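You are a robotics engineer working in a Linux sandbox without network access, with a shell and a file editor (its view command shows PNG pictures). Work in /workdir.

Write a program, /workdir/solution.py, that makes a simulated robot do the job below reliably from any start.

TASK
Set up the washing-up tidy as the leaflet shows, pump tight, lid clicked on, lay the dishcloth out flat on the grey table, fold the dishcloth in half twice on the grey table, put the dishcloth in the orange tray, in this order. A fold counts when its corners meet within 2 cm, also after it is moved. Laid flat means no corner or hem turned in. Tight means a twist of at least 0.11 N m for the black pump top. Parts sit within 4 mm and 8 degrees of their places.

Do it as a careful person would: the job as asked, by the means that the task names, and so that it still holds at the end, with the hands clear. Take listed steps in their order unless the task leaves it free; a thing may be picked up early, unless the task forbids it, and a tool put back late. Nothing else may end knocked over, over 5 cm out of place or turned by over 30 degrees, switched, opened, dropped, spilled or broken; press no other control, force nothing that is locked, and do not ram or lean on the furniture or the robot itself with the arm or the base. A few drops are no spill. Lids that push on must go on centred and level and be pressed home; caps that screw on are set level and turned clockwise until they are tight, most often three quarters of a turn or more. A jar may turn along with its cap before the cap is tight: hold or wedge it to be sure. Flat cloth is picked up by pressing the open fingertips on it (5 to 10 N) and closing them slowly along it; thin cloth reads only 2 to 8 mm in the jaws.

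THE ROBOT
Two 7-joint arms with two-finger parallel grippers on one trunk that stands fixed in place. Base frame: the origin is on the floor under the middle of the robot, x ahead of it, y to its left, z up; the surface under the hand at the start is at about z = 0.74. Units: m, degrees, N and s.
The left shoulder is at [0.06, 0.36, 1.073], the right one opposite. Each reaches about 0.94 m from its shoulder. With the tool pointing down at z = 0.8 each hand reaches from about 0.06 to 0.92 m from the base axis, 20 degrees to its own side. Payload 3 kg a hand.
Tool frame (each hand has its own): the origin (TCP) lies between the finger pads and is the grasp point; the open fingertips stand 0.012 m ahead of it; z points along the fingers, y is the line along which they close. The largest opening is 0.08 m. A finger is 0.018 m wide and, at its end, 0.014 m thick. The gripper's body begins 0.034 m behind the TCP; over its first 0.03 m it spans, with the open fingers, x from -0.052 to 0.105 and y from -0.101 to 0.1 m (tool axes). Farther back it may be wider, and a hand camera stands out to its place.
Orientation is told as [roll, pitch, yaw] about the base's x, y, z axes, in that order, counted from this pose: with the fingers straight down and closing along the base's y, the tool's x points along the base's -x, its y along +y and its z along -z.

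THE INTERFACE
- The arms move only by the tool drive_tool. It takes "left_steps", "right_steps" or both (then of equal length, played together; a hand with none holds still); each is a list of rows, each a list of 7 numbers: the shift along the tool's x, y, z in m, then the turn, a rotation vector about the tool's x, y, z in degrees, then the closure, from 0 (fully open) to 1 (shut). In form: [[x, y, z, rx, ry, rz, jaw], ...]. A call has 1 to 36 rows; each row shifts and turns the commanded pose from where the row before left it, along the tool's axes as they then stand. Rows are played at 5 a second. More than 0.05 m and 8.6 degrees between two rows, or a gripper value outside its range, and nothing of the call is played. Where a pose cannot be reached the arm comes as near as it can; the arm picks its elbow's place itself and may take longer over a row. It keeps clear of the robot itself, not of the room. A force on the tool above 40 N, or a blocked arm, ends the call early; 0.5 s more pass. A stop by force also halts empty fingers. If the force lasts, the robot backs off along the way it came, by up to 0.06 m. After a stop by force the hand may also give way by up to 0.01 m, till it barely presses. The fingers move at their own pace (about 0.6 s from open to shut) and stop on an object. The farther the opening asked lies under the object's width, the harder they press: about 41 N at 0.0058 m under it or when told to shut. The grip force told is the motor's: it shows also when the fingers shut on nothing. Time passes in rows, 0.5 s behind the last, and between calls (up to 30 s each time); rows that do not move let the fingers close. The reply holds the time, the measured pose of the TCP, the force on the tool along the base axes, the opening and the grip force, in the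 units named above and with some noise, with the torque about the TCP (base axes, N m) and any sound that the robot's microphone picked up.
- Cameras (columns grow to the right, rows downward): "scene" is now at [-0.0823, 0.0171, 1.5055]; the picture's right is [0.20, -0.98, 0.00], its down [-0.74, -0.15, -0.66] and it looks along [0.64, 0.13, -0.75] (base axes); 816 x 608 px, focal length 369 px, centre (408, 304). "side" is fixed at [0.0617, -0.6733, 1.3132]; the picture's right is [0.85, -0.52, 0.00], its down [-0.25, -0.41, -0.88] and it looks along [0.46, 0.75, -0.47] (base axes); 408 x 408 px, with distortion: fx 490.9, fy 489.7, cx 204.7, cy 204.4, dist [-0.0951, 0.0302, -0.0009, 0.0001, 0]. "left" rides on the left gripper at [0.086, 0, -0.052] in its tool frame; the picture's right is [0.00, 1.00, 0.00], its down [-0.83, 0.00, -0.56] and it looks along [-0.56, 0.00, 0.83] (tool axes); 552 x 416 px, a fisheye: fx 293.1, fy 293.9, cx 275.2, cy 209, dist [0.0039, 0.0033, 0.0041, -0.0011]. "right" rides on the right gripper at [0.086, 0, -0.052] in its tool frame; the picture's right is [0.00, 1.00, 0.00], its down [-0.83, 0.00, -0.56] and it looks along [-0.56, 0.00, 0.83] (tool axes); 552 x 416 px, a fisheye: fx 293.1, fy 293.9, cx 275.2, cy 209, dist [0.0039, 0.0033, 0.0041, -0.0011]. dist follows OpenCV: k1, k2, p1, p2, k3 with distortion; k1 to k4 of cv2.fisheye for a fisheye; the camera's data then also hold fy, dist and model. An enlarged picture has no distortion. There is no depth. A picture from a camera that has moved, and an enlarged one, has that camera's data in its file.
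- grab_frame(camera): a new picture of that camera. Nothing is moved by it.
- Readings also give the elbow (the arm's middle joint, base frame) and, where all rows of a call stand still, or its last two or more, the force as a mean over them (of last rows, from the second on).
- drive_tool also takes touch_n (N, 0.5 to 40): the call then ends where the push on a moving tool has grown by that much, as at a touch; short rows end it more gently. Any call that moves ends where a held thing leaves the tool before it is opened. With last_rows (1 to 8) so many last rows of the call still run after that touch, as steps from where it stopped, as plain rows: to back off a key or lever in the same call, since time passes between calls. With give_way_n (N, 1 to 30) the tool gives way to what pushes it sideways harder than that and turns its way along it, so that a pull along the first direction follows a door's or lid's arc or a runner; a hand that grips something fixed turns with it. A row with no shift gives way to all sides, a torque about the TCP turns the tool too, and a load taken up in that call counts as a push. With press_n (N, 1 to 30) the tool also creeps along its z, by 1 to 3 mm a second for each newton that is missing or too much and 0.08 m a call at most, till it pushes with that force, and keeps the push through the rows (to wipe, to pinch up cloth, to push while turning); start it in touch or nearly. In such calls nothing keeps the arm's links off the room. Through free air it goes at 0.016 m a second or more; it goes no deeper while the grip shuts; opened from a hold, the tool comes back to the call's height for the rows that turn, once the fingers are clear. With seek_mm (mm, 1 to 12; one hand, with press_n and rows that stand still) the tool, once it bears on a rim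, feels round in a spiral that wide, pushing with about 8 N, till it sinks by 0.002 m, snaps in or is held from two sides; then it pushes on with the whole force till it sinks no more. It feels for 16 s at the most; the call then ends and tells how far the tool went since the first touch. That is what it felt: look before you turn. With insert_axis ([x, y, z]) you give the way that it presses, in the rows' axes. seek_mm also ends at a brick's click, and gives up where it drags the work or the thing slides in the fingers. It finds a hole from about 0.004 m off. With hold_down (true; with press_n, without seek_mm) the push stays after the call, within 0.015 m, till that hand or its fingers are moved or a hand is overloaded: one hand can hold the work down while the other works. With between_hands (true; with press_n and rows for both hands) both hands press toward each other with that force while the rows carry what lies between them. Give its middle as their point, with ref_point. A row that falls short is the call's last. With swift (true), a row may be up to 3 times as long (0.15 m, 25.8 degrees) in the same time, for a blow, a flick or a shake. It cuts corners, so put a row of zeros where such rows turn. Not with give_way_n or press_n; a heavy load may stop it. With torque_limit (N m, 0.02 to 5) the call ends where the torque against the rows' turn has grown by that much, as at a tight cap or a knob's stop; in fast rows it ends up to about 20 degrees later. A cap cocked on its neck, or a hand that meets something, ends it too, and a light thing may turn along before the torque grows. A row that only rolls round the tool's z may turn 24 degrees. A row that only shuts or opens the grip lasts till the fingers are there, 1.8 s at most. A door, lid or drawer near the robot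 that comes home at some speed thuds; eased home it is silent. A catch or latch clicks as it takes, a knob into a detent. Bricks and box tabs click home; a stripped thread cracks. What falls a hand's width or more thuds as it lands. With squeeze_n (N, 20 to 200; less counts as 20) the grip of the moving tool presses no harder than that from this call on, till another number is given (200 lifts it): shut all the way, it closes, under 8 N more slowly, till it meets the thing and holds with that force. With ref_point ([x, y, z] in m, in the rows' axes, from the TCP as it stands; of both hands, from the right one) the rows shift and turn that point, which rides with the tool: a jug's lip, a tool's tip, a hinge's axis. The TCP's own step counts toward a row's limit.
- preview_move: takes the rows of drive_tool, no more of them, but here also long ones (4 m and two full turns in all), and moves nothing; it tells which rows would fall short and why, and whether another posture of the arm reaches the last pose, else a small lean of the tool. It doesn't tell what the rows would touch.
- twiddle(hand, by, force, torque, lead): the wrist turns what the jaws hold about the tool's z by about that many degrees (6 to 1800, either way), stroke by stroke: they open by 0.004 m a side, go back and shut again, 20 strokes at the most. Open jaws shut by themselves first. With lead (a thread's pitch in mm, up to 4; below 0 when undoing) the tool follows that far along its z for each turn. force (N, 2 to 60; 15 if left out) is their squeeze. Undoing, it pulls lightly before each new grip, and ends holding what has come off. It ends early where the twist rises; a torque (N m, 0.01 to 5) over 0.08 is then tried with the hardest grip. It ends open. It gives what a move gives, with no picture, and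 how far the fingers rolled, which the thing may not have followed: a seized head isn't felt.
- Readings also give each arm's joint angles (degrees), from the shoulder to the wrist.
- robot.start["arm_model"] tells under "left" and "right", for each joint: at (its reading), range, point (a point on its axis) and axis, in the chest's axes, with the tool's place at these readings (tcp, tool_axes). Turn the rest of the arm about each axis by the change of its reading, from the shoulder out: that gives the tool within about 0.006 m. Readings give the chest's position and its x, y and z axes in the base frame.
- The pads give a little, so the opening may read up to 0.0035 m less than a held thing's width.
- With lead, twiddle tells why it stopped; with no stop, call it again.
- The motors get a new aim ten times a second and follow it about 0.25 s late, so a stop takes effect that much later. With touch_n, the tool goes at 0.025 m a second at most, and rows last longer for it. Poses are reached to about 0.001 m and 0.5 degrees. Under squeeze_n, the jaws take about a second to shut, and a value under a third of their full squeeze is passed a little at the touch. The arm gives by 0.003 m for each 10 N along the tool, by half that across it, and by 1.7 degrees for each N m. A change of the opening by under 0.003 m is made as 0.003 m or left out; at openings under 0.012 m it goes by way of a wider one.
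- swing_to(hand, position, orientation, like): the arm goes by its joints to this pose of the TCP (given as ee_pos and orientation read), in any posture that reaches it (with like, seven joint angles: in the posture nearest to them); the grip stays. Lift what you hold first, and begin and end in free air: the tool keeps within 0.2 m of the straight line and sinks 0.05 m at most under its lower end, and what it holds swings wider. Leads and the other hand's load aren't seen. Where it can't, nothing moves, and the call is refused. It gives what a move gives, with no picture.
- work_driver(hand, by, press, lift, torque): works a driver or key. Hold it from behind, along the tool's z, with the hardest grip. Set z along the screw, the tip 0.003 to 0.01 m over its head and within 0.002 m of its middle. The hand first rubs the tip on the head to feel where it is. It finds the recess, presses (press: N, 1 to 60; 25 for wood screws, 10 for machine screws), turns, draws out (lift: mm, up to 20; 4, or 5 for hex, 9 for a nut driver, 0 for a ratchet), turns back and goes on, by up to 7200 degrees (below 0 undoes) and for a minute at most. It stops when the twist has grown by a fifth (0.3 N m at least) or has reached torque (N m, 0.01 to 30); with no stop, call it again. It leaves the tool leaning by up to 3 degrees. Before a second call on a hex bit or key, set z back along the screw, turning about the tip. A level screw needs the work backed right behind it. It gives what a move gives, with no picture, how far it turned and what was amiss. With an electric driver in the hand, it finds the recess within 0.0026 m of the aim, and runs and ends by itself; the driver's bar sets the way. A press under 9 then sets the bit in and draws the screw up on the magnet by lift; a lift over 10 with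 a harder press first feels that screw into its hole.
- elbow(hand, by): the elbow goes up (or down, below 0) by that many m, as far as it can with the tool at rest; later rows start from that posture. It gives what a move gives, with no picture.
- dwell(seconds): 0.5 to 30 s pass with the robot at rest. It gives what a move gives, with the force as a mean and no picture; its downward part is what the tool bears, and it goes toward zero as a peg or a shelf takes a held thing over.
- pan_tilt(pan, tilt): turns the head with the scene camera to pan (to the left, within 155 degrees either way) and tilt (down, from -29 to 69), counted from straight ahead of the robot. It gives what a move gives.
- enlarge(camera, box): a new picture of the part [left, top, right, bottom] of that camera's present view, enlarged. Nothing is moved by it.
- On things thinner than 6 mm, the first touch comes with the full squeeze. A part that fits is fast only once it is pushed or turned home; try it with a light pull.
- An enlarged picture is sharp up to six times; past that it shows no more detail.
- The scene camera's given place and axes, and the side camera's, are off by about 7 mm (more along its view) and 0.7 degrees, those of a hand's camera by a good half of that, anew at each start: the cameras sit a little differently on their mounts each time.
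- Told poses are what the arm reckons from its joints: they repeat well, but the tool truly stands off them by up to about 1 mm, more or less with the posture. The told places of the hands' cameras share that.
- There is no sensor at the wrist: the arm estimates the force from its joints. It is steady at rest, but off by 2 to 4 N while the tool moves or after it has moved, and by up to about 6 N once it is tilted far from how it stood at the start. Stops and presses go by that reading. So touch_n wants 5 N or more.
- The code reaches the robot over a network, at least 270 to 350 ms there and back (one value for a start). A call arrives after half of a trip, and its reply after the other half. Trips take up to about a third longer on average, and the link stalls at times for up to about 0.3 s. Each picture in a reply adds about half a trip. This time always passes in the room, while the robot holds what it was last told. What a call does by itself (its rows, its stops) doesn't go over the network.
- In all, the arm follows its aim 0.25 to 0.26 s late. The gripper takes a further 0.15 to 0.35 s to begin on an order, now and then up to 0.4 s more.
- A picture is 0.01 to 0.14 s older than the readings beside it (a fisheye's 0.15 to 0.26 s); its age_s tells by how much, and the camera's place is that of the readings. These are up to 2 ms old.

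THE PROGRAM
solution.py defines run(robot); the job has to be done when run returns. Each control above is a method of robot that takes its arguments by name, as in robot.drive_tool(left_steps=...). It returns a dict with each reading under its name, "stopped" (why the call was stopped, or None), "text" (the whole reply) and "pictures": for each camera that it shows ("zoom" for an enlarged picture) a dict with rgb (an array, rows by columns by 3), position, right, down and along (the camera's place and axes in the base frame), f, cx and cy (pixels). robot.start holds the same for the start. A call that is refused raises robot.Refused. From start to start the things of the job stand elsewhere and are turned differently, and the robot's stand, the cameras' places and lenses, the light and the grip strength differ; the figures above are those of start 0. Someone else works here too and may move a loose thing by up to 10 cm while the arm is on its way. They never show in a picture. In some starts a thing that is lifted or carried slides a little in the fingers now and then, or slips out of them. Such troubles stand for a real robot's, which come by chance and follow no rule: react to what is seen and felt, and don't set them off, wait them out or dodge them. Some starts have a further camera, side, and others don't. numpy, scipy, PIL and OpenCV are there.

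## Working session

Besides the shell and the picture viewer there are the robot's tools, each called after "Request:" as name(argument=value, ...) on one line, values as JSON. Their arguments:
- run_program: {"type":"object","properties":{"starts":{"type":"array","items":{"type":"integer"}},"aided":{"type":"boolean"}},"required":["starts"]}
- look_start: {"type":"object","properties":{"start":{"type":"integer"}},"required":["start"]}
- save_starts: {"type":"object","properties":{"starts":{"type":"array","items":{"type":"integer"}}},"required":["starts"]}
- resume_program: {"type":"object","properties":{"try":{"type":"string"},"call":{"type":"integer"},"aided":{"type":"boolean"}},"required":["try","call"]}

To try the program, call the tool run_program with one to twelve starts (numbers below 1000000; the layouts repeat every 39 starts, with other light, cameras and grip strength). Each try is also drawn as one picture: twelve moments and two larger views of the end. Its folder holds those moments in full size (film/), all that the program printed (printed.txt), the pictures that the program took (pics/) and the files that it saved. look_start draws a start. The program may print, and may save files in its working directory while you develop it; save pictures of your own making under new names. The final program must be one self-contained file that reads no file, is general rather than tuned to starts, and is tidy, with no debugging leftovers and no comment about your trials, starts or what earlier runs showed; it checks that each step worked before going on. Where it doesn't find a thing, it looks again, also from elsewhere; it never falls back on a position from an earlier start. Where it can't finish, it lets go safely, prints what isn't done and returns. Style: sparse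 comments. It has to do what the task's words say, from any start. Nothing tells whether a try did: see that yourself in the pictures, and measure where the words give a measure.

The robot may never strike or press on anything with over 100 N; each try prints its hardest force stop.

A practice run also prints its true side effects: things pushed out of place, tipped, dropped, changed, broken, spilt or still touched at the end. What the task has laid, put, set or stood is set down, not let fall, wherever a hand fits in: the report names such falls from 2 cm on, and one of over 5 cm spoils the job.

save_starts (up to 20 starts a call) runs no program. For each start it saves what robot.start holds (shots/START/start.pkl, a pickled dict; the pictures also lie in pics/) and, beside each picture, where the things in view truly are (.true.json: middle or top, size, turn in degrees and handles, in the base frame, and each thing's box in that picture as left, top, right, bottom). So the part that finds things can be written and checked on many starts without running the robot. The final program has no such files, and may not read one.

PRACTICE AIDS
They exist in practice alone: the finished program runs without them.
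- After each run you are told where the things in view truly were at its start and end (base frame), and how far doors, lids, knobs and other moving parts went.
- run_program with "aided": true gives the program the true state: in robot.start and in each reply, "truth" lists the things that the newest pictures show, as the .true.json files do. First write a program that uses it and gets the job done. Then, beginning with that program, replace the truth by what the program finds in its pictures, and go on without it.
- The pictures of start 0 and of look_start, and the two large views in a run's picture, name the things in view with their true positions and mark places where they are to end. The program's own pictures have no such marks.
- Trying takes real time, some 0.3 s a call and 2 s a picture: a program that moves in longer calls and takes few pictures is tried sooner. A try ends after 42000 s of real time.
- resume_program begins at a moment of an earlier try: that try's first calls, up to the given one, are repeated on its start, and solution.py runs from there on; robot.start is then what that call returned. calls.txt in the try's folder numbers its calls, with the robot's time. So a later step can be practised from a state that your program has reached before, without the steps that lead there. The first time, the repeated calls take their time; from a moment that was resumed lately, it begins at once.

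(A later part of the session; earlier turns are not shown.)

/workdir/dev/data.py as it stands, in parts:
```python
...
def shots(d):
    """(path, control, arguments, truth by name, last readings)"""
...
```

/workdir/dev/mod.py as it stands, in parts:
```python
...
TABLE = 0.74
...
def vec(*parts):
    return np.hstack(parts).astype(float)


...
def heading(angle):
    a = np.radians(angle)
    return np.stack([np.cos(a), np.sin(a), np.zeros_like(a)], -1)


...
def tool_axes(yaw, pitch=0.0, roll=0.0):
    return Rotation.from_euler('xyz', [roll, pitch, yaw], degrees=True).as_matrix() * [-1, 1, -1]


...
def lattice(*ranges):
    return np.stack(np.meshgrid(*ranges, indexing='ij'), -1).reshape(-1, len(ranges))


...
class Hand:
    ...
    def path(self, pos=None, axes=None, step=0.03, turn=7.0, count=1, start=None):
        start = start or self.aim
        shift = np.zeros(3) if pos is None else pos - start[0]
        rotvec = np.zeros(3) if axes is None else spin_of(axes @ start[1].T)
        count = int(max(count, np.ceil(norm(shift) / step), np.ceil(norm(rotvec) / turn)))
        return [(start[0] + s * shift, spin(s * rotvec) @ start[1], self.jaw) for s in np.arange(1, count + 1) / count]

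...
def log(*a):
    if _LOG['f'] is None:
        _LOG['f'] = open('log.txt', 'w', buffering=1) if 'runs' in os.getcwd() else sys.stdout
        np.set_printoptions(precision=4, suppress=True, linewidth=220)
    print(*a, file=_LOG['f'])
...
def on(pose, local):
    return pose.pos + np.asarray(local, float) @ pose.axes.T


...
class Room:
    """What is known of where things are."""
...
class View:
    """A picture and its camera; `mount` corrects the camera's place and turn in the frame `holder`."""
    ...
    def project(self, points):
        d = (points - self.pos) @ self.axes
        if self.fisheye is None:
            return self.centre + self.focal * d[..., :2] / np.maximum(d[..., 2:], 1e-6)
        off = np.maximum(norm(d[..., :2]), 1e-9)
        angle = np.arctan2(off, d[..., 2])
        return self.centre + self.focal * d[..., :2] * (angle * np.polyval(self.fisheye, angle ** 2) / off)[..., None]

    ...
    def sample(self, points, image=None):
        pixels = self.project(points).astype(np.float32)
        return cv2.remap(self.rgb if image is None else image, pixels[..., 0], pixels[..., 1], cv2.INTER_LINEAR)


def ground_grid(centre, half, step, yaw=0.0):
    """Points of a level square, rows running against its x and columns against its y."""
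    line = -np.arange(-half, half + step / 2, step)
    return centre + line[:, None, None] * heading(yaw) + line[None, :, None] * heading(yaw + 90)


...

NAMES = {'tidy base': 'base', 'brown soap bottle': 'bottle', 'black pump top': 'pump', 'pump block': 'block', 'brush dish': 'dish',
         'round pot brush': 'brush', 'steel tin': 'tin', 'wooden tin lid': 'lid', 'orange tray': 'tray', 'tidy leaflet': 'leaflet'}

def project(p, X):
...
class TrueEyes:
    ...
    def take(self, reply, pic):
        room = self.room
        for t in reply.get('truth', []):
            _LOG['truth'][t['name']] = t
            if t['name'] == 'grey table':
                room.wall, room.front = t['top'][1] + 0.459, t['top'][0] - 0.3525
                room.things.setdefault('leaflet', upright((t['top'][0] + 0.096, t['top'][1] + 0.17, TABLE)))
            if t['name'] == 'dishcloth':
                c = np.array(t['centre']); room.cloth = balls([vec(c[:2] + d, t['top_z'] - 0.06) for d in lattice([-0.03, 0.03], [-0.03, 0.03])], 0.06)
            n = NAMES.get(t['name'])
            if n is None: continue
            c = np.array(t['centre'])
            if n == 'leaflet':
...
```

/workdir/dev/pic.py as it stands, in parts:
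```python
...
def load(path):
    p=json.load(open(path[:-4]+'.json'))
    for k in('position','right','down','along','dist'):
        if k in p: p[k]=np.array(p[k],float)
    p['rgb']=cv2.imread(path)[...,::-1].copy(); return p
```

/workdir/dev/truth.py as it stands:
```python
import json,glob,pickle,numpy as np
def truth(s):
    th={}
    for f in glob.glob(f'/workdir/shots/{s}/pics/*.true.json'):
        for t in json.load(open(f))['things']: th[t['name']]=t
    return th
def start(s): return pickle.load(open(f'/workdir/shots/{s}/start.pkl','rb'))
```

View /workdir/dev/v/a.png

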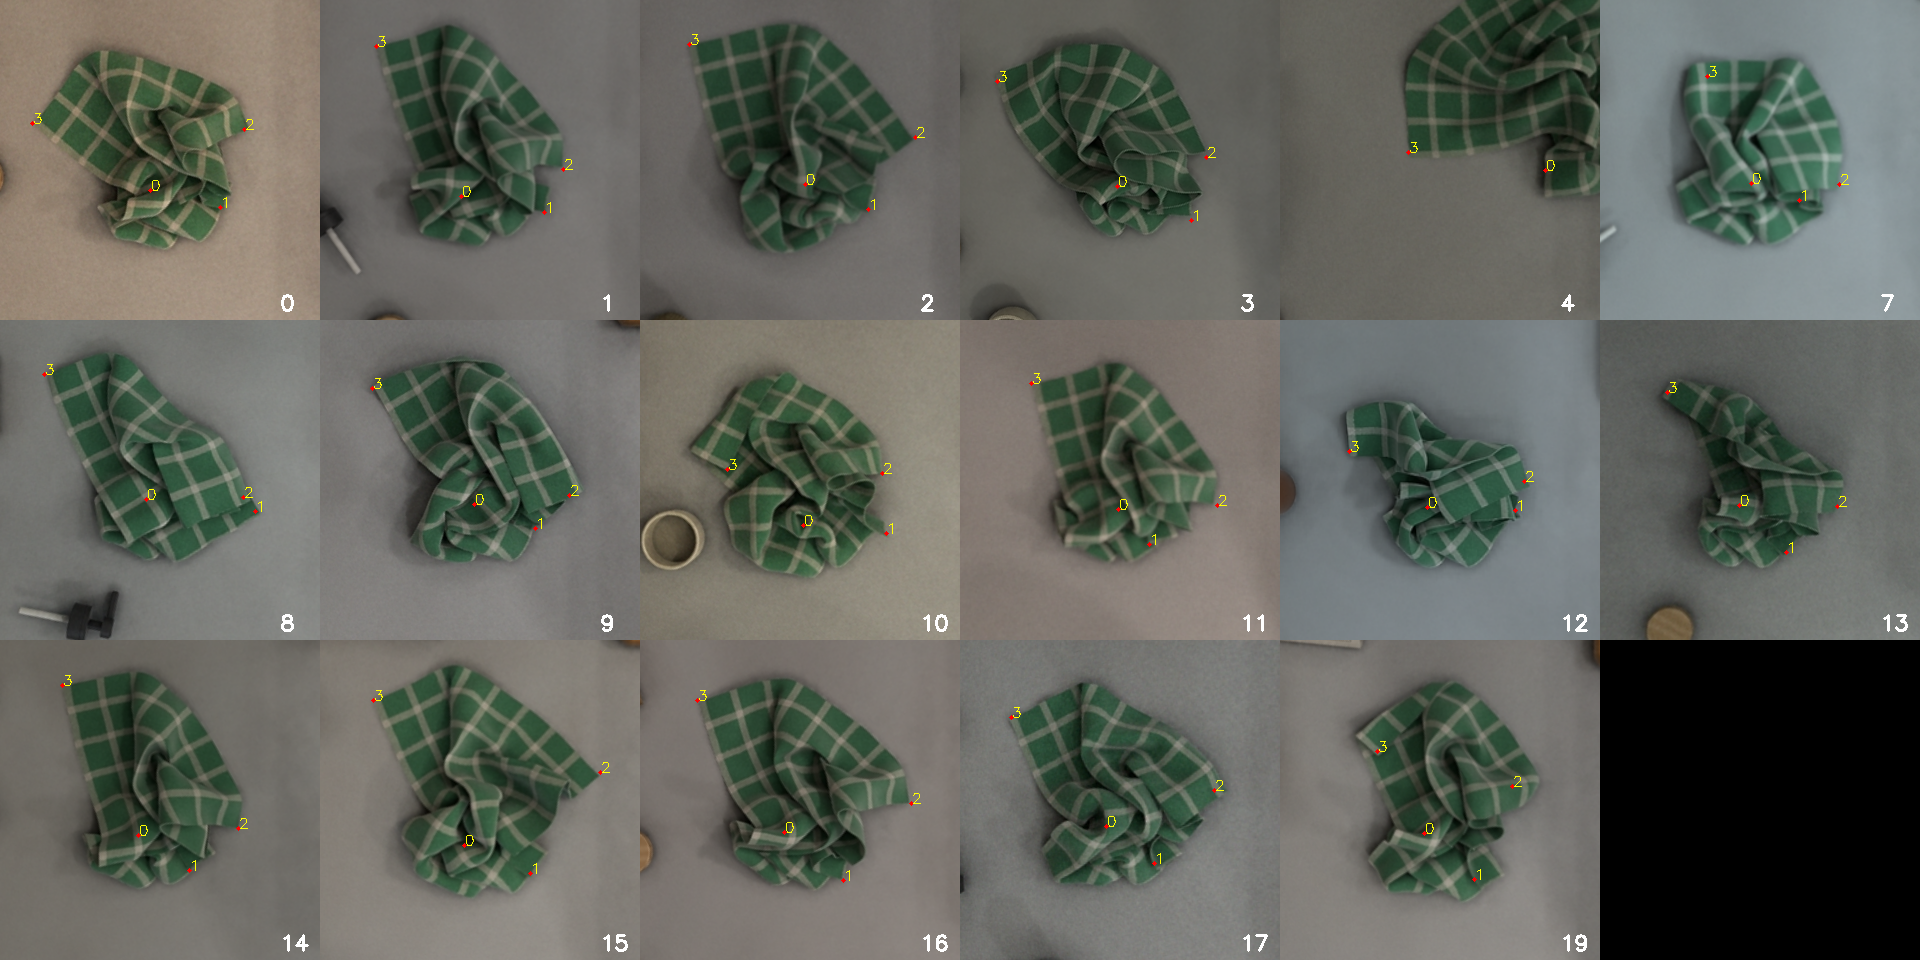

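```bash
cd /workdir/dev; cat > vd.py <<'E'
"""Views of run 016 with the true poses."""
import sys,glob; sys.path.insert(0,'/workdir/dev')
import numpy as np, mod, data, pic
from mod import *
from truth import truth
def true_room(T, picture=None):
    class B: pass
    room=Room(); e=TrueEyes.__new__(TrueEyes); e.room=room; e.take({'truth':list(T.values())}, picture); return room
def left_views(d, last=4):
    out=[]
    for p,c,a,T,r in data.shots(d):
        if a.get('camera')=='left' and c=='enlarge': out.append((pic.load(p), tool_axes(*r['left_orientation'][::-1]), T))
    return out[:last]
def sets():
    for d in sorted(glob.glob('/workdir/runs/016_start*'), key=lambda d:int(d.split('start')[1])):
        n=int(d.split('start')[1]); V=left_views(d)
        yield n, V, true_room({**truth(n), **V[-1][2]}, V[0][0])
E
cat > v1.py <<'E'
from vd import *
import collections
R=collections.defaultdict(list)
ring=lambda r,z:np.array([vec(r*heading(a)[:2],z) for a in np.arange(0,360,15.)])
for n,V,room in sets():
    for p,h,T in (V[0],V[3]):
        v=View(p,h); L=np.log(cv2.GaussianBlur(v.rgb,(0,0),1)+4)
        G=ground_grid(vec(room.front+0.2,room.wall-0.25,TABLE),0.15,0.005); t=np.median(v.sample(G,L).reshape(-1,3),0)
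        def put(k,P):
            px=v.project(P)
            if px.min()<0 or px.max()>550: return
            c=np.median(v.sample(P[None],L)[0],0)-t; R[k].append((c[0]-c[2],c[0]-c[1],c.mean()))
        R['table'].append((t[0]-t[2],t[0]-t[1],t.mean()))
        for k,name,P in [('base','base',lattice([-.1,-.036,.036,.1],[-.03,.03],[.022])),('well','base',ring(.015,.006)),('bottle','bottle',ring(.019,.08)),('mouth','bottle',ring(.003,.098)),('dish in','dish',ring(.01,.004)),
                         ('lid','lid',ring(.012,.017)),('brush','brush',ring(.006,.06)),('block','block',ring(.019,.056)),('tin in','tin',ring(.008,.075)),('collar','pump',ring(.005,.059)),('tray','tray',ring(.03,.004))]:
            put(k,on(room.things[name],P))
        put('wall',np.array([vec(room.front+x,room.wall+.04,TABLE) for x in np.linspace(0,.3,9)])); put('floor',np.array([vec(room.front-.04,y,TABLE) for y in np.linspace(.2,.5,9)]))
for k,a in R.items(): print('%-8s'%k,len(a),*['%5.2f..%5.2f..%5.2f'%tuple(x) for x in np.percentile(a,[0,50,100],axis=0).T],sep=' | ')
for n in range(20):
    T=truth(n); t=T['grey table']; l=T.get('tidy leaflet'); b=T.get('tidy base'); p=T.get('black pump top')
    print(n,t['top'],t['yaw'],'leaflet',l and (np.round(np.array(l['centre'])[:2]-t['top'][:2],3),l['yaw']),'base',b and (np.round(np.array(b['centre'])[:2]-t['top'][:2],3),b['yaw']),'pump',p and (p['tilt'],p['centre'][2]))
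E
python3 v1.py
```

```text
table    | 24 |  0.04.. 0.13.. 0.29 |  0.01.. 0.06.. 0.14 |  4.45.. 4.64.. 4.83
base     | 21 |  0.56.. 0.66.. 0.73 |  0.17.. 0.22.. 0.26 | -0.33..-0.24..-0.12
well     | 24 |  0.57.. 0.67.. 0.77 |  0.17.. 0.23.. 0.27 | -0.70..-0.59..-0.47
bottle   | 24 |  0.37.. 0.72.. 0.84 |  0.20.. 0.37.. 0.46 | -1.16..-0.84..-0.49
mouth    | 24 |  0.50.. 1.06.. 1.42 |  0.33.. 0.70.. 0.79 | -2.87..-2.61..-2.21
dish in  | 24 |  0.01.. 0.12.. 0.19 | -0.04.. 0.02.. 0.05 | -0.70..-0.41..-0.12
lid      | 24 |  0.31.. 0.41.. 0.47 |  0.10.. 0.15.. 0.19 | -0.11.. 0.05.. 0.11
brush    | 24 |  0.35.. 0.41.. 0.49 |  0.12.. 0.15.. 0.19 | -0.27..-0.02.. 0.11
block    | 24 |  0.23.. 0.40.. 0.47 |  0.11.. 0.15.. 0.19 | -0.81..-0.04.. 0.07
tin in   | 24 | -0.10..-0.05.. 0.06 | -0.07..-0.02.. 0.03 | -0.88..-0.73..-0.46
collar   | 24 | -0.12..-0.04.. 0.05 | -0.08..-0.02.. 0.02 | -1.33..-1.04..-0.68
wall     | 14 | -0.03.. 0.04.. 0.08 | -0.04.. 0.01.. 0.03 | -0.00.. 0.07.. 0.16
floor    | 24 | -0.10.. 0.17.. 0.26 | -0.07.. 0.10.. 0.15 | -1.67..-0.44..-0.24
0 [0.748, 0.14, 0.74] -90.0 leaflet None base (array([-0.011,  0.258]), 91.0) pump (90, 0.754)
1 [0.648, 0.09, 0.74] -90.0 leaflet None base (array([-0.009,  0.244]), -78.0) pump (90, 0.754)
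2 [0.648, 0.09, 0.74] -90.0 leaflet (array([0.223, 0.196]), -86.0) base (array([0.016, 0.249]), -96.0) pump (90, 0.754)
3 [0.648, 0.09, 0.74] -90.0 leaflet (array([0.192, 0.15 ]), -90.0) base (array([-0.05,  0.35]), -4.0) pump (90, 0.754)
4 [0.748, 0.19, 0.74] -90.0 leaflet None base (array([0.011, 0.259]), 121.0) pump (90, 0.754)
5 [0.698, 0.14, 0.74] -90.0 leaflet None base (array([-0.001,  0.193]), 71.0) pump (90, 0.754)
6 [0.698, 0.09, 0.74] -90.0 leaflet None base (array([0.014, 0.203]), 89.0) pump (90, 0.754)
7 [0.698, 0.14, 0.74] -90.0 leaflet None base (array([0.002, 0.224]), -75.0) pump (90, 0.754)
8 [0.598, 0.14, 0.74] -90.0 leaflet None base (array([-0.016,  0.223]), -89.0) pump (90, 0.754)
9 [0.748, 0.09, 0.74] -90.0 leaflet None base (array([0.045, 0.269]), 101.0) pump (107, 0.761)
10 [0.648, 0.14, 0.74] -90.0 leaflet None base (array([0.032, 0.273]), -90.0) pump (0, 0.791)
11 [0.648, 0.09, 0.74] -90.0 leaflet None base (array([-0.039,  0.279]), -91.0) pump (90, 0.754)
12 [0.798, 0.09, 0.74] -90.0 leaflet None base (array([0.055, 0.234]), -102.0) pump (90, 0.754)
13 [0.698, 0.14, 0.74] -90.0 leaflet None base (array([0.02 , 0.252]), -85.0) pump (90, 0.754)
14 [0.748, 0.09, 0.74] -90.0 leaflet None base (array([0.02 , 0.196]), -75.0) pump (90, 0.754)
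15 [0.648, 0.09, 0.74] -90.0 leaflet None base (array([0.01 , 0.332]), 93.0) pump (0, 0.791)
16 [0.748, 0.14, 0.74] -90.0 leaflet None base (array([-0.006,  0.207]), -70.0) pump (107, 0.761)
17 [0.648, 0.09, 0.74] -90.0 leaflet None base (array([0.031, 0.306]), 104.0) pump (90, 0.754)
18 [0.648, 0.09, 0.74] -90.0 leaflet None base (array([-0.004,  0.205]), -93.0) pump (90, 0.754)
19 [0.748, 0.14, 0.74] -90.0 leaflet None base (array([0.002, 0.205]), -110.0) pump (90, 0.754)
```

```bash
cd /workdir; ls; wc -l src/*.py dev/*.py; cat src/a_core.py
```

```text
dev
pics
runs
shots
solution.py
src
start0
   425 src/a_core.py
    63 src/b_room.py
    62 src/c_view.py
   146 src/e_sheet.py
    65 dev/aided.py
   176 dev/asm0.py
    14 dev/build.py
   351 dev/cl0.py
   434 dev/cl1.py
   493 dev/cl2.py
   526 dev/cl3.py
   404 dev/cl4.py
    18 dev/data.py
    31 dev/devhead.py
    23 dev/exp1.py
    26 dev/fake.py
    17 dev/g1.py
    23 dev/k1.py
    26 dev/k2.py
    18 dev/kin0.py
    25 dev/lay.py
    23 dev/lay2.py
    93 dev/lib0.py
  1511 dev/mod.py
     6 dev/pic.py
     7 dev/rec.py
    17 dev/sheet.py
    13 dev/surveys.py
    43 dev/t1.py
    15 dev/t2.py
    14 dev/t3.py
     7 dev/truth.py
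    17 dev/tw.py
    21 dev/v1.py
    17 dev/vd.py
    27 dev/x.py
    58 dev/x0.py
    50 dev/x1.py
   163 dev/x2.py
  5468 total
"""Sets up the washing-up tidy, lays the dishcloth flat, folds it twice and puts it in the tray."""
from collections import namedtuple

import cv2
import numpy as np
from scipy import ndimage
from scipy.optimize import least_squares
from scipy.spatial.transform import Rotation

TABLE = 0.74
UP = np.array([0.0, 0.0, 1.0])
OPEN = 0.08
GIVE = 0.00045  # m per N that the arm yields downward


class Trouble(Exception):
    """A step did not work out."""


# ---------------------------------------------------------------- geometry

def vec(*parts):
    return np.hstack(parts).astype(float)


def norm(v):
    return np.linalg.norm(v, axis=-1)


def unit(v):
    return v / np.maximum(norm(v), 1e-12)[..., None]


def wrap(angle, period=360.0):
    return (angle + period / 2) % period - period / 2


def heading(angle):
    a = np.radians(angle)
    return np.stack([np.cos(a), np.sin(a), np.zeros_like(a)], -1)


def bearing(v):
    return np.degrees(np.arctan2(v[..., 1], v[..., 0]))


def at_height(p, z):
    return vec(p[:2], z)


def spin(rotvec):
    return Rotation.from_rotvec(rotvec, degrees=True).as_matrix()


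def spin_of(matrix):
    return Rotation.from_matrix(matrix).as_rotvec(degrees=True)


def tool_axes(yaw, pitch=0.0, roll=0.0):
    return Rotation.from_euler('xyz', [roll, pitch, yaw], degrees=True).as_matrix() * [-1, 1, -1]


def apply(matrix, v):
    return (matrix @ v[..., None])[..., 0]


def lattice(*ranges):
    return np.stack(np.meshgrid(*ranges, indexing='ij'), -1).reshape(-1, len(ranges))


def balls(points, radius=0.0):
    points = np.atleast_2d(points)
    return np.c_[points, np.full(len(points), radius)]


# ---------------------------------------------------------------- obstacles

def box(centre, size, axes=np.eye(3)):
    def distance(points):
        d = np.abs((points - centre) @ axes) - np.asarray(size) / 2
        return norm(np.maximum(d, 0)) + np.minimum(d.max(-1), 0)
    return distance


def cylinder(foot, axis, radius, low, high):
    def distance(points):
        d = points - foot
        along = d @ axis
        across = np.sqrt(np.maximum((d * d).sum(-1) - along ** 2, 0)) - radius
        beyond = np.maximum(low - along, along - high)
        return np.hypot(np.maximum(across, 0), np.maximum(beyond, 0)) + np.minimum(np.maximum(across, beyond), 0)
    return distance


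def half_space(point, normal):
    return lambda points: (points - point) @ normal


def cluster(spheres):
    def distance(points):
        squares = (points ** 2).sum(-1)[..., None] - 2 * points @ spheres[:, :3].T + (spheres[:, :3] ** 2).sum(-1)
        return (np.sqrt(np.maximum(squares, 0)) - spheres[:, 3]).min(-1)
    return distance


def clearance(solids, spheres):
    """Least distance of each set of spheres (..., n, 4) from the solids."""
    least = np.full(spheres.shape[:-2], 1.0)
    for solid in solids:
        least = np.minimum(least, (solid(spheres[..., :3]) - spheres[..., 3]).min(-1))
    return least


def separation(first, second):
    """Least distance between two sets of spheres (..., n, 4)."""
    a, b = first[..., :3], second[..., :3]
    squares = (a ** 2).sum(-1)[..., :, None] - 2 * a @ np.swapaxes(b, -1, -2) + (b ** 2).sum(-1)[..., None, :]
    return (np.sqrt(np.maximum(squares, 0)) - first[..., :, None, 3] - second[..., None, :, 3]).min((-1, -2))


def carried(spheres, pos, axes):
    centres = spheres[:, :3] @ np.swapaxes(axes, -1, -2) + pos[..., None, :]
    return np.concatenate([centres, np.broadcast_to(spheres[:, 3:], centres.shape[:-1] + (1,))], -1)


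def finger_spheres(gap):
    outline = [(0, 0.012), (0.014, 0.012), (0, -0.002), (0.016, -0.002), (0.021, -0.014), (0.027, -0.027)]
    return balls([(x, side * (gap / 2 + y), z) for side in (-1, 1) for x in (-0.009, 0, 0.009) for y, z in outline])


PALM = np.vstack([
    balls(lattice([-0.012, 0.012], np.linspace(-0.093, 0.093, 15), [-0.043]), 0.009),
    balls(lattice([0], np.linspace(-0.082, 0.082, 7), [-0.062, -0.09]), 0.022),
    balls(lattice([-0.043], [-0.008, 0.008], [-0.051, -0.073]), 0.01),
    balls([(0.094, 0, -0.062)], 0.021),
    balls(np.linspace((0.03, 0, -0.09), (0.075, 0, -0.07), 5), 0.009),
    balls(lattice([0], [0], [-0.125, -0.155, -0.2]), 0.046),
    balls(lattice([0], [-0.075, 0.075], [-0.13]), 0.026)])
HULL = np.vstack([PALM[PALM[:, 3] > 0.02], balls(lattice([0], [-0.035, 0, 0.035], [-0.012]), 0.025), balls((-0.038, 0, -0.062), 0.019)])


# ---------------------------------------------------------------- kinematics

class Chain:
    """Kinematics of one arm, for many postures at once (angles in degrees)."""

    def __init__(self, model, chest, chest_axes, side):
        frame = np.array(chest_axes, float).T
        self.at = np.array(model['at'], float)
        self.low, self.high = np.array(model['range'], float).T
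        self.points = np.array(model['point']) @ frame.T + chest
        self.axes = unit(np.array(model['axis']) @ frame.T)
        self.tcp = frame @ model['tcp'] + chest
        self.tool = Rotation.from_matrix(frame @ np.array(model['tool_axes']).T).as_matrix()
        shoulder, _, upper, elbow, wrist, _, last = self.points
        ahead = self.axes[4] * np.sign(self.axes[4] @ (wrist - elbow))
        inward = -side * self.axes[5]
        self.flesh = {
            2: np.vstack([balls(np.linspace(shoulder, upper, 4)[1:], 0.075), balls(elbow + side * 0.05 * self.axes[3], 0.066)]),
            3: np.vstack([balls(elbow - side * 0.05 * self.axes[3], 0.066), balls(wrist - 0.37 * ahead, 0.07)]),
            4: np.vstack([balls([wrist - d * ahead for d in (0.3, 0.24)], 0.064),
                          balls([wrist - d * ahead + s * inward for d, s in ((0.18, 0.04), (0.12, 0.07), (0.06, 0.08), (0, 0.07))], 0.052)]),
            5: np.vstack([balls(wrist, 0.056), balls(last - 0.045 * self.tool[:, 2], 0.05)])}

    def links(self, q):
        turn, shift, frames = np.eye(3), np.zeros(3), []
        for i in range(7):
            a = np.radians(q[..., i] - self.at[i])[..., None, None]
            k = np.cross(np.eye(3), self.axes[i])
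            step = np.eye(3) + np.sin(a) * k + (1 - np.cos(a)) * (k @ k)
            shift = shift + apply(turn, self.points[i] - step @ self.points[i])
            turn = turn @ step
            frames.append((turn, shift))
        return frames

    def pose(self, q):
        turn, shift = self.links(q)[-1]
        return turn @ self.tcp + shift, turn @ self.tool

    def spheres(self, q):
        frames = self.links(q)
        return np.concatenate([carried(s, frames[i][1], frames[i][0]) for i, s in self.flesh.items()], -2)

    def approach(self, q, pos, axes, rounds, swivel=None):
        """Least joint motion toward the pose; with swivel, the elbow goes that far out of the arm's upright plane."""
        for _ in range(rounds):
            frames = self.links(q)
            points = np.stack([turn @ p + shift for (turn, shift), p in zip(frames, self.points)], -2)
            hinges = np.stack([turn @ a for (turn, _), a in zip(frames, self.axes)], -2)
            turn, shift = frames[-1]
            now = turn @ self.tcp + shift
            twist = 0.5 * np.cross(turn @ self.tool, axes, axis=-2).sum(-1)
            error = np.concatenate([pos - now, 0.3 * twist], -1)
            slope = np.concatenate([np.cross(hinges, now[..., None, :] - points), 0.3 * hinges], -1)
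            if swivel is not None:
                across = unit(np.cross(UP, points[..., 4, :] - self.points[0]))
                out = ((points[..., 3, :] - self.points[0]) * across).sum(-1)
                lever = (np.cross(hinges, points[..., 3:4, :] - points) * across[..., None, :]).sum(-1) * (np.arange(7) < 3)
                error = np.concatenate([error, 0.3 * (swivel - out)[..., None]], -1)
                slope = np.concatenate([slope, 0.3 * lever[..., None]], -1)
            damped = np.swapaxes(slope, -1, -2) @ slope + 2e-5 * np.eye(error.shape[-1])
            step = np.degrees(slope @ np.linalg.solve(damped, error[..., None]))[..., 0]
            q = q + step / np.maximum(np.abs(step).max(-1, keepdims=True) / 25, 1)
        return q

    def solve(self, pos, axes, swivel):
        wrist = pos - 0.207 * axes[..., 2] - self.points[0]
        q = np.zeros(pos.shape[:-1] + (7,)) + [0, 0, 0, 120, 0, 60, 0]
        q[..., 0] = bearing(wrist) * self.axes[0, 2]
        q[..., 1] = np.interp(norm(wrist[..., :2]), [0.3, 0.55, 0.8], [-35, 5, 65])
        q[..., 3] = np.interp(norm(wrist), [0.3, 0.55, 0.8], [165, 125, 45])
        for _ in range(2):
            turn, _ = self.links(q)[-1]
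            now = turn @ self.tool
            rest = np.swapaxes(now, -1, -2) @ axes
            roll = np.degrees(np.arctan2(rest[..., 1, 0] - rest[..., 0, 1], rest[..., 0, 0] + rest[..., 1, 1]))
            q[..., 6] += roll * np.sign(self.axes[6] @ self.tool[:, 2])
            q = self.approach(q, pos, axes, 9, swivel)
        middle = (self.low + self.high) / 2
        return self.approach(middle + wrap(q - middle), pos, axes, 3)

    def follow(self, q, positions, axes):
        """Postures along a path (first index), and for each step whether the arm gets there in comfort."""
        path = []
        for p, a in zip(positions, axes):
            q = self.approach(q, p, a, 3)
            path.append(q)
        path = np.array(path)
        p, a = self.pose(path)
        reached = (norm(p - positions) < 0.001) & (np.abs(a - axes).max((-1, -2)) < 0.01)
        return path, reached & (self.leeway(path) > 3) & (path[..., 3] > 30)

    def leeway(self, q):
        return np.minimum(q - self.low, self.high - q).min(-1)


# ---------------------------------------------------------------- the robot

Pose = namedtuple('Pose', 'pos axes')
Station = namedtuple('Station', 'cost pos axes above q room tag')


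class Hand:
    def __init__(self, body, name, side):
        start = body.robot.start
        self.body, self.name, self.side = body, name, side
        self.chain = Chain(start['arm_model'][name], np.array(start['chest position']), start['chest axes'], side)
        self.load = np.zeros((0, 4))
        self.read(start)
        self.aim = Pose(self.pos, self.axes)
        self.jaw = 1.0 if start[name + '_grasp_force'] > 5 else float(np.clip(1 - self.gap / OPEN, 0, 1))

    def read(self, reply):
        if self.name + '_ee_pos' in reply:
            self.pos, angles, self.force, self.torque, self.q = (
                np.array(reply[f'{self.name}_{key}'], float) for key in ('ee_pos', 'orientation', 'ft_force', 'ft_torque', 'joint angles'))
            self.axes = tool_axes(*angles[::-1])
            self.gap = reply[self.name + '_finger_gap']

    @property
    def other(self):
        return self.body.right if self.side > 0 else self.body.left

    def spheres(self, q, load=None):
        load = self.load if load is None else load
        own = np.vstack([PALM, finger_spheres(self.gap), load])
        return np.concatenate([self.chain.spheres(q), carried(own, *self.chain.pose(q))], -2)

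    def hull(self, q):
        return np.concatenate([self.chain.spheres(q), carried(HULL, *self.chain.pose(q))], -2)

    def bulk(self):
        return cluster(self.hull(self.q))

    def stations(self, options, solids, gap, rise, margin=0.003, load=None, near=(), alone=False, keep=40):
        """Ranks tool poses (pos, axes, cost, tag) that can be reached straight down from `rise` above.

        The solids in `near` only have to clear the palm and the arm.
        """
        pos, axes, cost = (np.array([o[i] for o in options], float) for i in range(3))
        fingers = finger_spheres(gap) if load is None else np.vstack([finger_spheres(gap), load])
        solids, near, mate = list(solids), list(near), [] if alone else [self.other.bulk()]
        room = clearance(solids + near, carried(PALM, pos, axes))
        for share in (0, 0.15, 0.4, 1):
            ok = room > margin
            lifted = pos[ok] + share * rise * UP
            room[ok] = np.minimum(room[ok], clearance(solids, carried(fingers, lifted, axes[ok])))
            if share:
                room[ok] = np.minimum(room[ok], clearance(solids + near, carried(PALM, lifted, axes[ok])))
        wrist = norm(pos - 0.207 * axes[..., 2] - self.chain.points[0])
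        usable = np.flatnonzero((room > margin) & (wrist < 0.81))
        order = usable[np.argsort((cost + crowding(room))[usable])]
        found = []
        for first in range(0, len(order), keep):
            swivels = -self.side * np.array([0, 0.07, 0.15, -0.07])
            index = np.repeat(order[first:first + keep], len(swivels))
            swivel = np.tile(swivels, len(index) // len(swivels))
            heights = np.linspace(0, rise, 2 + int(rise / 0.03))[:, None, None] * UP
            q = self.chain.solve(pos[index], axes[index], swivel)
            path, fine = self.chain.follow(q, pos[index] + heights, np.broadcast_to(axes[index], (len(heights),) + axes[index].shape))
            arm_room = clearance(solids + near + mate, self.chain.spheres(path)).min(0)
            hand_room = clearance(mate, carried(PALM, pos[index] + heights, axes[index])).min(0)
            strain = (np.maximum(15 - self.chain.leeway(path).min(0), 0) / 10 + np.maximum(12 - np.abs(path[..., 5]).min(0), 0) / 6
                      + np.maximum(45 - path[..., 3].min(0), 0) / 15 + np.abs(path[-1] - self.q).max(-1) / 300 + (q[:, 2] / 90) ** 2)
            total = cost[index] + crowding(room[index]) + crowding(np.minimum(arm_room, hand_room) / 2) + strain
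            for k in np.flatnonzero(fine.all(0) & (arm_room > margin + 0.003) & (hand_room > 0.01)):
                i = index[k]
                found.append(Station(total[k], pos[i], axes[i], pos[i] + rise * UP, path[-1, k], room[i], options[i][3]))
            if len(found) > 5:
                break
        return sorted(found, key=lambda s: s.cost)

    def swing_room(self, start, end, solids, level):
        """Clearance of a move by the joints, or -1 if it strays or tips what is held."""
        q = np.linspace(start, end, 3 + int(np.abs(end - start).max() / 4))
        pos, axes = self.chain.pose(q)
        line = np.linspace(pos[0], pos[-1], 20)
        stray = norm(pos[:, None] - line).min(1).max() > 0.17 or pos[:, 2].min() < min(pos[0, 2], pos[-1, 2]) - 0.04
        if stray or (level and (axes[:, 2] @ axes[0, 2]).min() < np.cos(np.radians(level))):
            return -1
        room = clearance(solids, self.spheres(q))
        needed = np.minimum(np.minimum(room[0] + 0.002 * np.arange(len(q)), room[-1] + 0.002 * np.arange(len(q))[::-1]) - 0.003, 0.025)
        return (room - needed).min()

    def route(self, goal, solids, level=None):
        solids = list(solids) + [self.other.bulk()]
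        if self.swing_room(self.q, goal, solids, level) > 0:
            return [goal]
        (start_pos, start_axes), (end_pos, end_axes) = self.chain.pose(self.q), self.chain.pose(goal)
        random = np.random.default_rng(0)
        for attempt in range(60):
            count = 1 + attempt % 3
            shares = (np.arange(count) + random.uniform(0.2, 0.8, count) if attempt > 2 else np.arange(count) + 0.5) / count
            q = self.q + shares[:, None] * (goal - self.q)
            pos = start_pos + shares[:, None] * (end_pos - start_pos)
            pos = pos + [0, -0.03 * self.side, 0.03] + random.uniform(-1, 1, (count, 3)) * min(0.004 * attempt, 0.12) + 0.002 * attempt * UP
            axes = self.chain.pose(q)[1]
            if level:
                lean = np.cross(apply(axes, start_axes[2]), UP)
                axes = spin(np.degrees(np.arcsin(np.clip(norm(lean), 0, 1)))[:, None] * unit(lean)) @ axes
            q = self.chain.approach(q, pos, axes, 8)
            stops = [self.q, *q, goal]
            if self.chain.leeway(q).min() > 3 and all(self.swing_room(a, b, solids, level) > 0 for a, b in zip(stops, stops[1:])):
                return stops[1:]
        return None

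    def swing(self, stations, solids, level=None):
        """Goes above the first of the stations to which there is a free way."""
        for station in stations[:8]:
            route = self.route(station.q, solids, level)
            if route is None:
                continue
            try:
                for q in route:
                    pos, axes = (station.above, station.axes) if q is route[-1] else self.chain.pose(q)
                    angles = Rotation.from_matrix(axes * [-1, 1, -1]).as_euler('xyz', degrees=True)
                    reply = self.body.call('swing_to', hand=self.name, position=pos.tolist(), orientation=angles.tolist(), like=q.tolist())
                    self.aim = Pose(self.pos, self.axes) if reply['stopped'] else Pose(pos, axes)
                    if reply['stopped']:
                        raise Trouble(f'the {self.name} arm was stopped: {reply["stopped"]}')
                return station
            except self.body.robot.Refused as e:
                log('   REFUSED', e)  #DEV
                continue
        raise Trouble(f'there is no free way for the {self.name} arm')

    def rows(self, poses):
        rows = []
        for pos, axes, jaw in poses:
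            rows.append([*((pos - self.aim.pos) @ self.aim.axes).tolist(), *spin_of(self.aim.axes.T @ axes).tolist(), float(jaw)])
            self.aim, self.jaw = Pose(pos, axes), float(jaw)
        return rows

    def resync(self, stopped, pressed):
        """Rows count from the commanded pose, which stops and presses shift."""
        if stopped:
            self.aim = Pose(self.pos, self.axes)
        elif pressed:
            self.aim = Pose(self.pos - GIVE * self.force[2] * UP, self.aim.axes)
        elif norm(self.force) < 7 and (norm(self.aim.pos - self.pos) > 0.005 or norm(spin_of(self.aim.axes @ self.axes.T)) > 1.5):
            self.aim = Pose(self.pos, self.axes)

    def path(self, pos=None, axes=None, step=0.03, turn=7.0, count=1, start=None):
        start = start or self.aim
        shift = np.zeros(3) if pos is None else pos - start[0]
        rotvec = np.zeros(3) if axes is None else spin_of(axes @ start[1].T)
        count = int(max(count, np.ceil(norm(shift) / step), np.ceil(norm(rotvec) / turn)))
        return [(start[0] + s * shift, spin(s * rotvec) @ start[1], self.jaw) for s in np.arange(1, count + 1) / count]

    def move(self, pos=None, axes=None, step=0.03, turn=7.0, count=1, **options):
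        return self.body.play({self: self.path(pos, axes, step, turn, count)}, **options)

    def set_gap(self, gap, **options):
        self.jaw = float(np.clip(1 - gap / OPEN, 0, 1))
        return self.move(**options)

    def press(self, force, rows, **options):
        return self.move(count=rows, press_n=force, insert_axis=(-UP @ self.axes).tolist(), **options)


def crowding(room):
    return 3 * np.exp(-np.maximum(room, 0) / 0.007)


class Body:
    def __init__(self, robot):
        self.robot = robot
        self.left, self.right = Hand(self, 'left', 1), Hand(self, 'right', -1)

    def call(self, control, **arguments):
        reply = getattr(self.robot, control)(**arguments)
        self.left.read(reply)
        self.right.read(reply)
        trace(self, control, arguments, reply)  #DEV
        return reply

    def play(self, paths, **options):
        rows = {hand.name + '_steps': hand.rows(poses) for hand, poses in paths.items()}
        for first in range(0, len(next(iter(rows.values()))), 36):
            reply = self.call('drive_tool', **{key: r[first:first + 36] for key, r in rows.items()}, **options)
            if reply['stopped']:
                break
        for hand in paths:
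            hand.resync(reply['stopped'], 'press_n' in options)
        return reply
```

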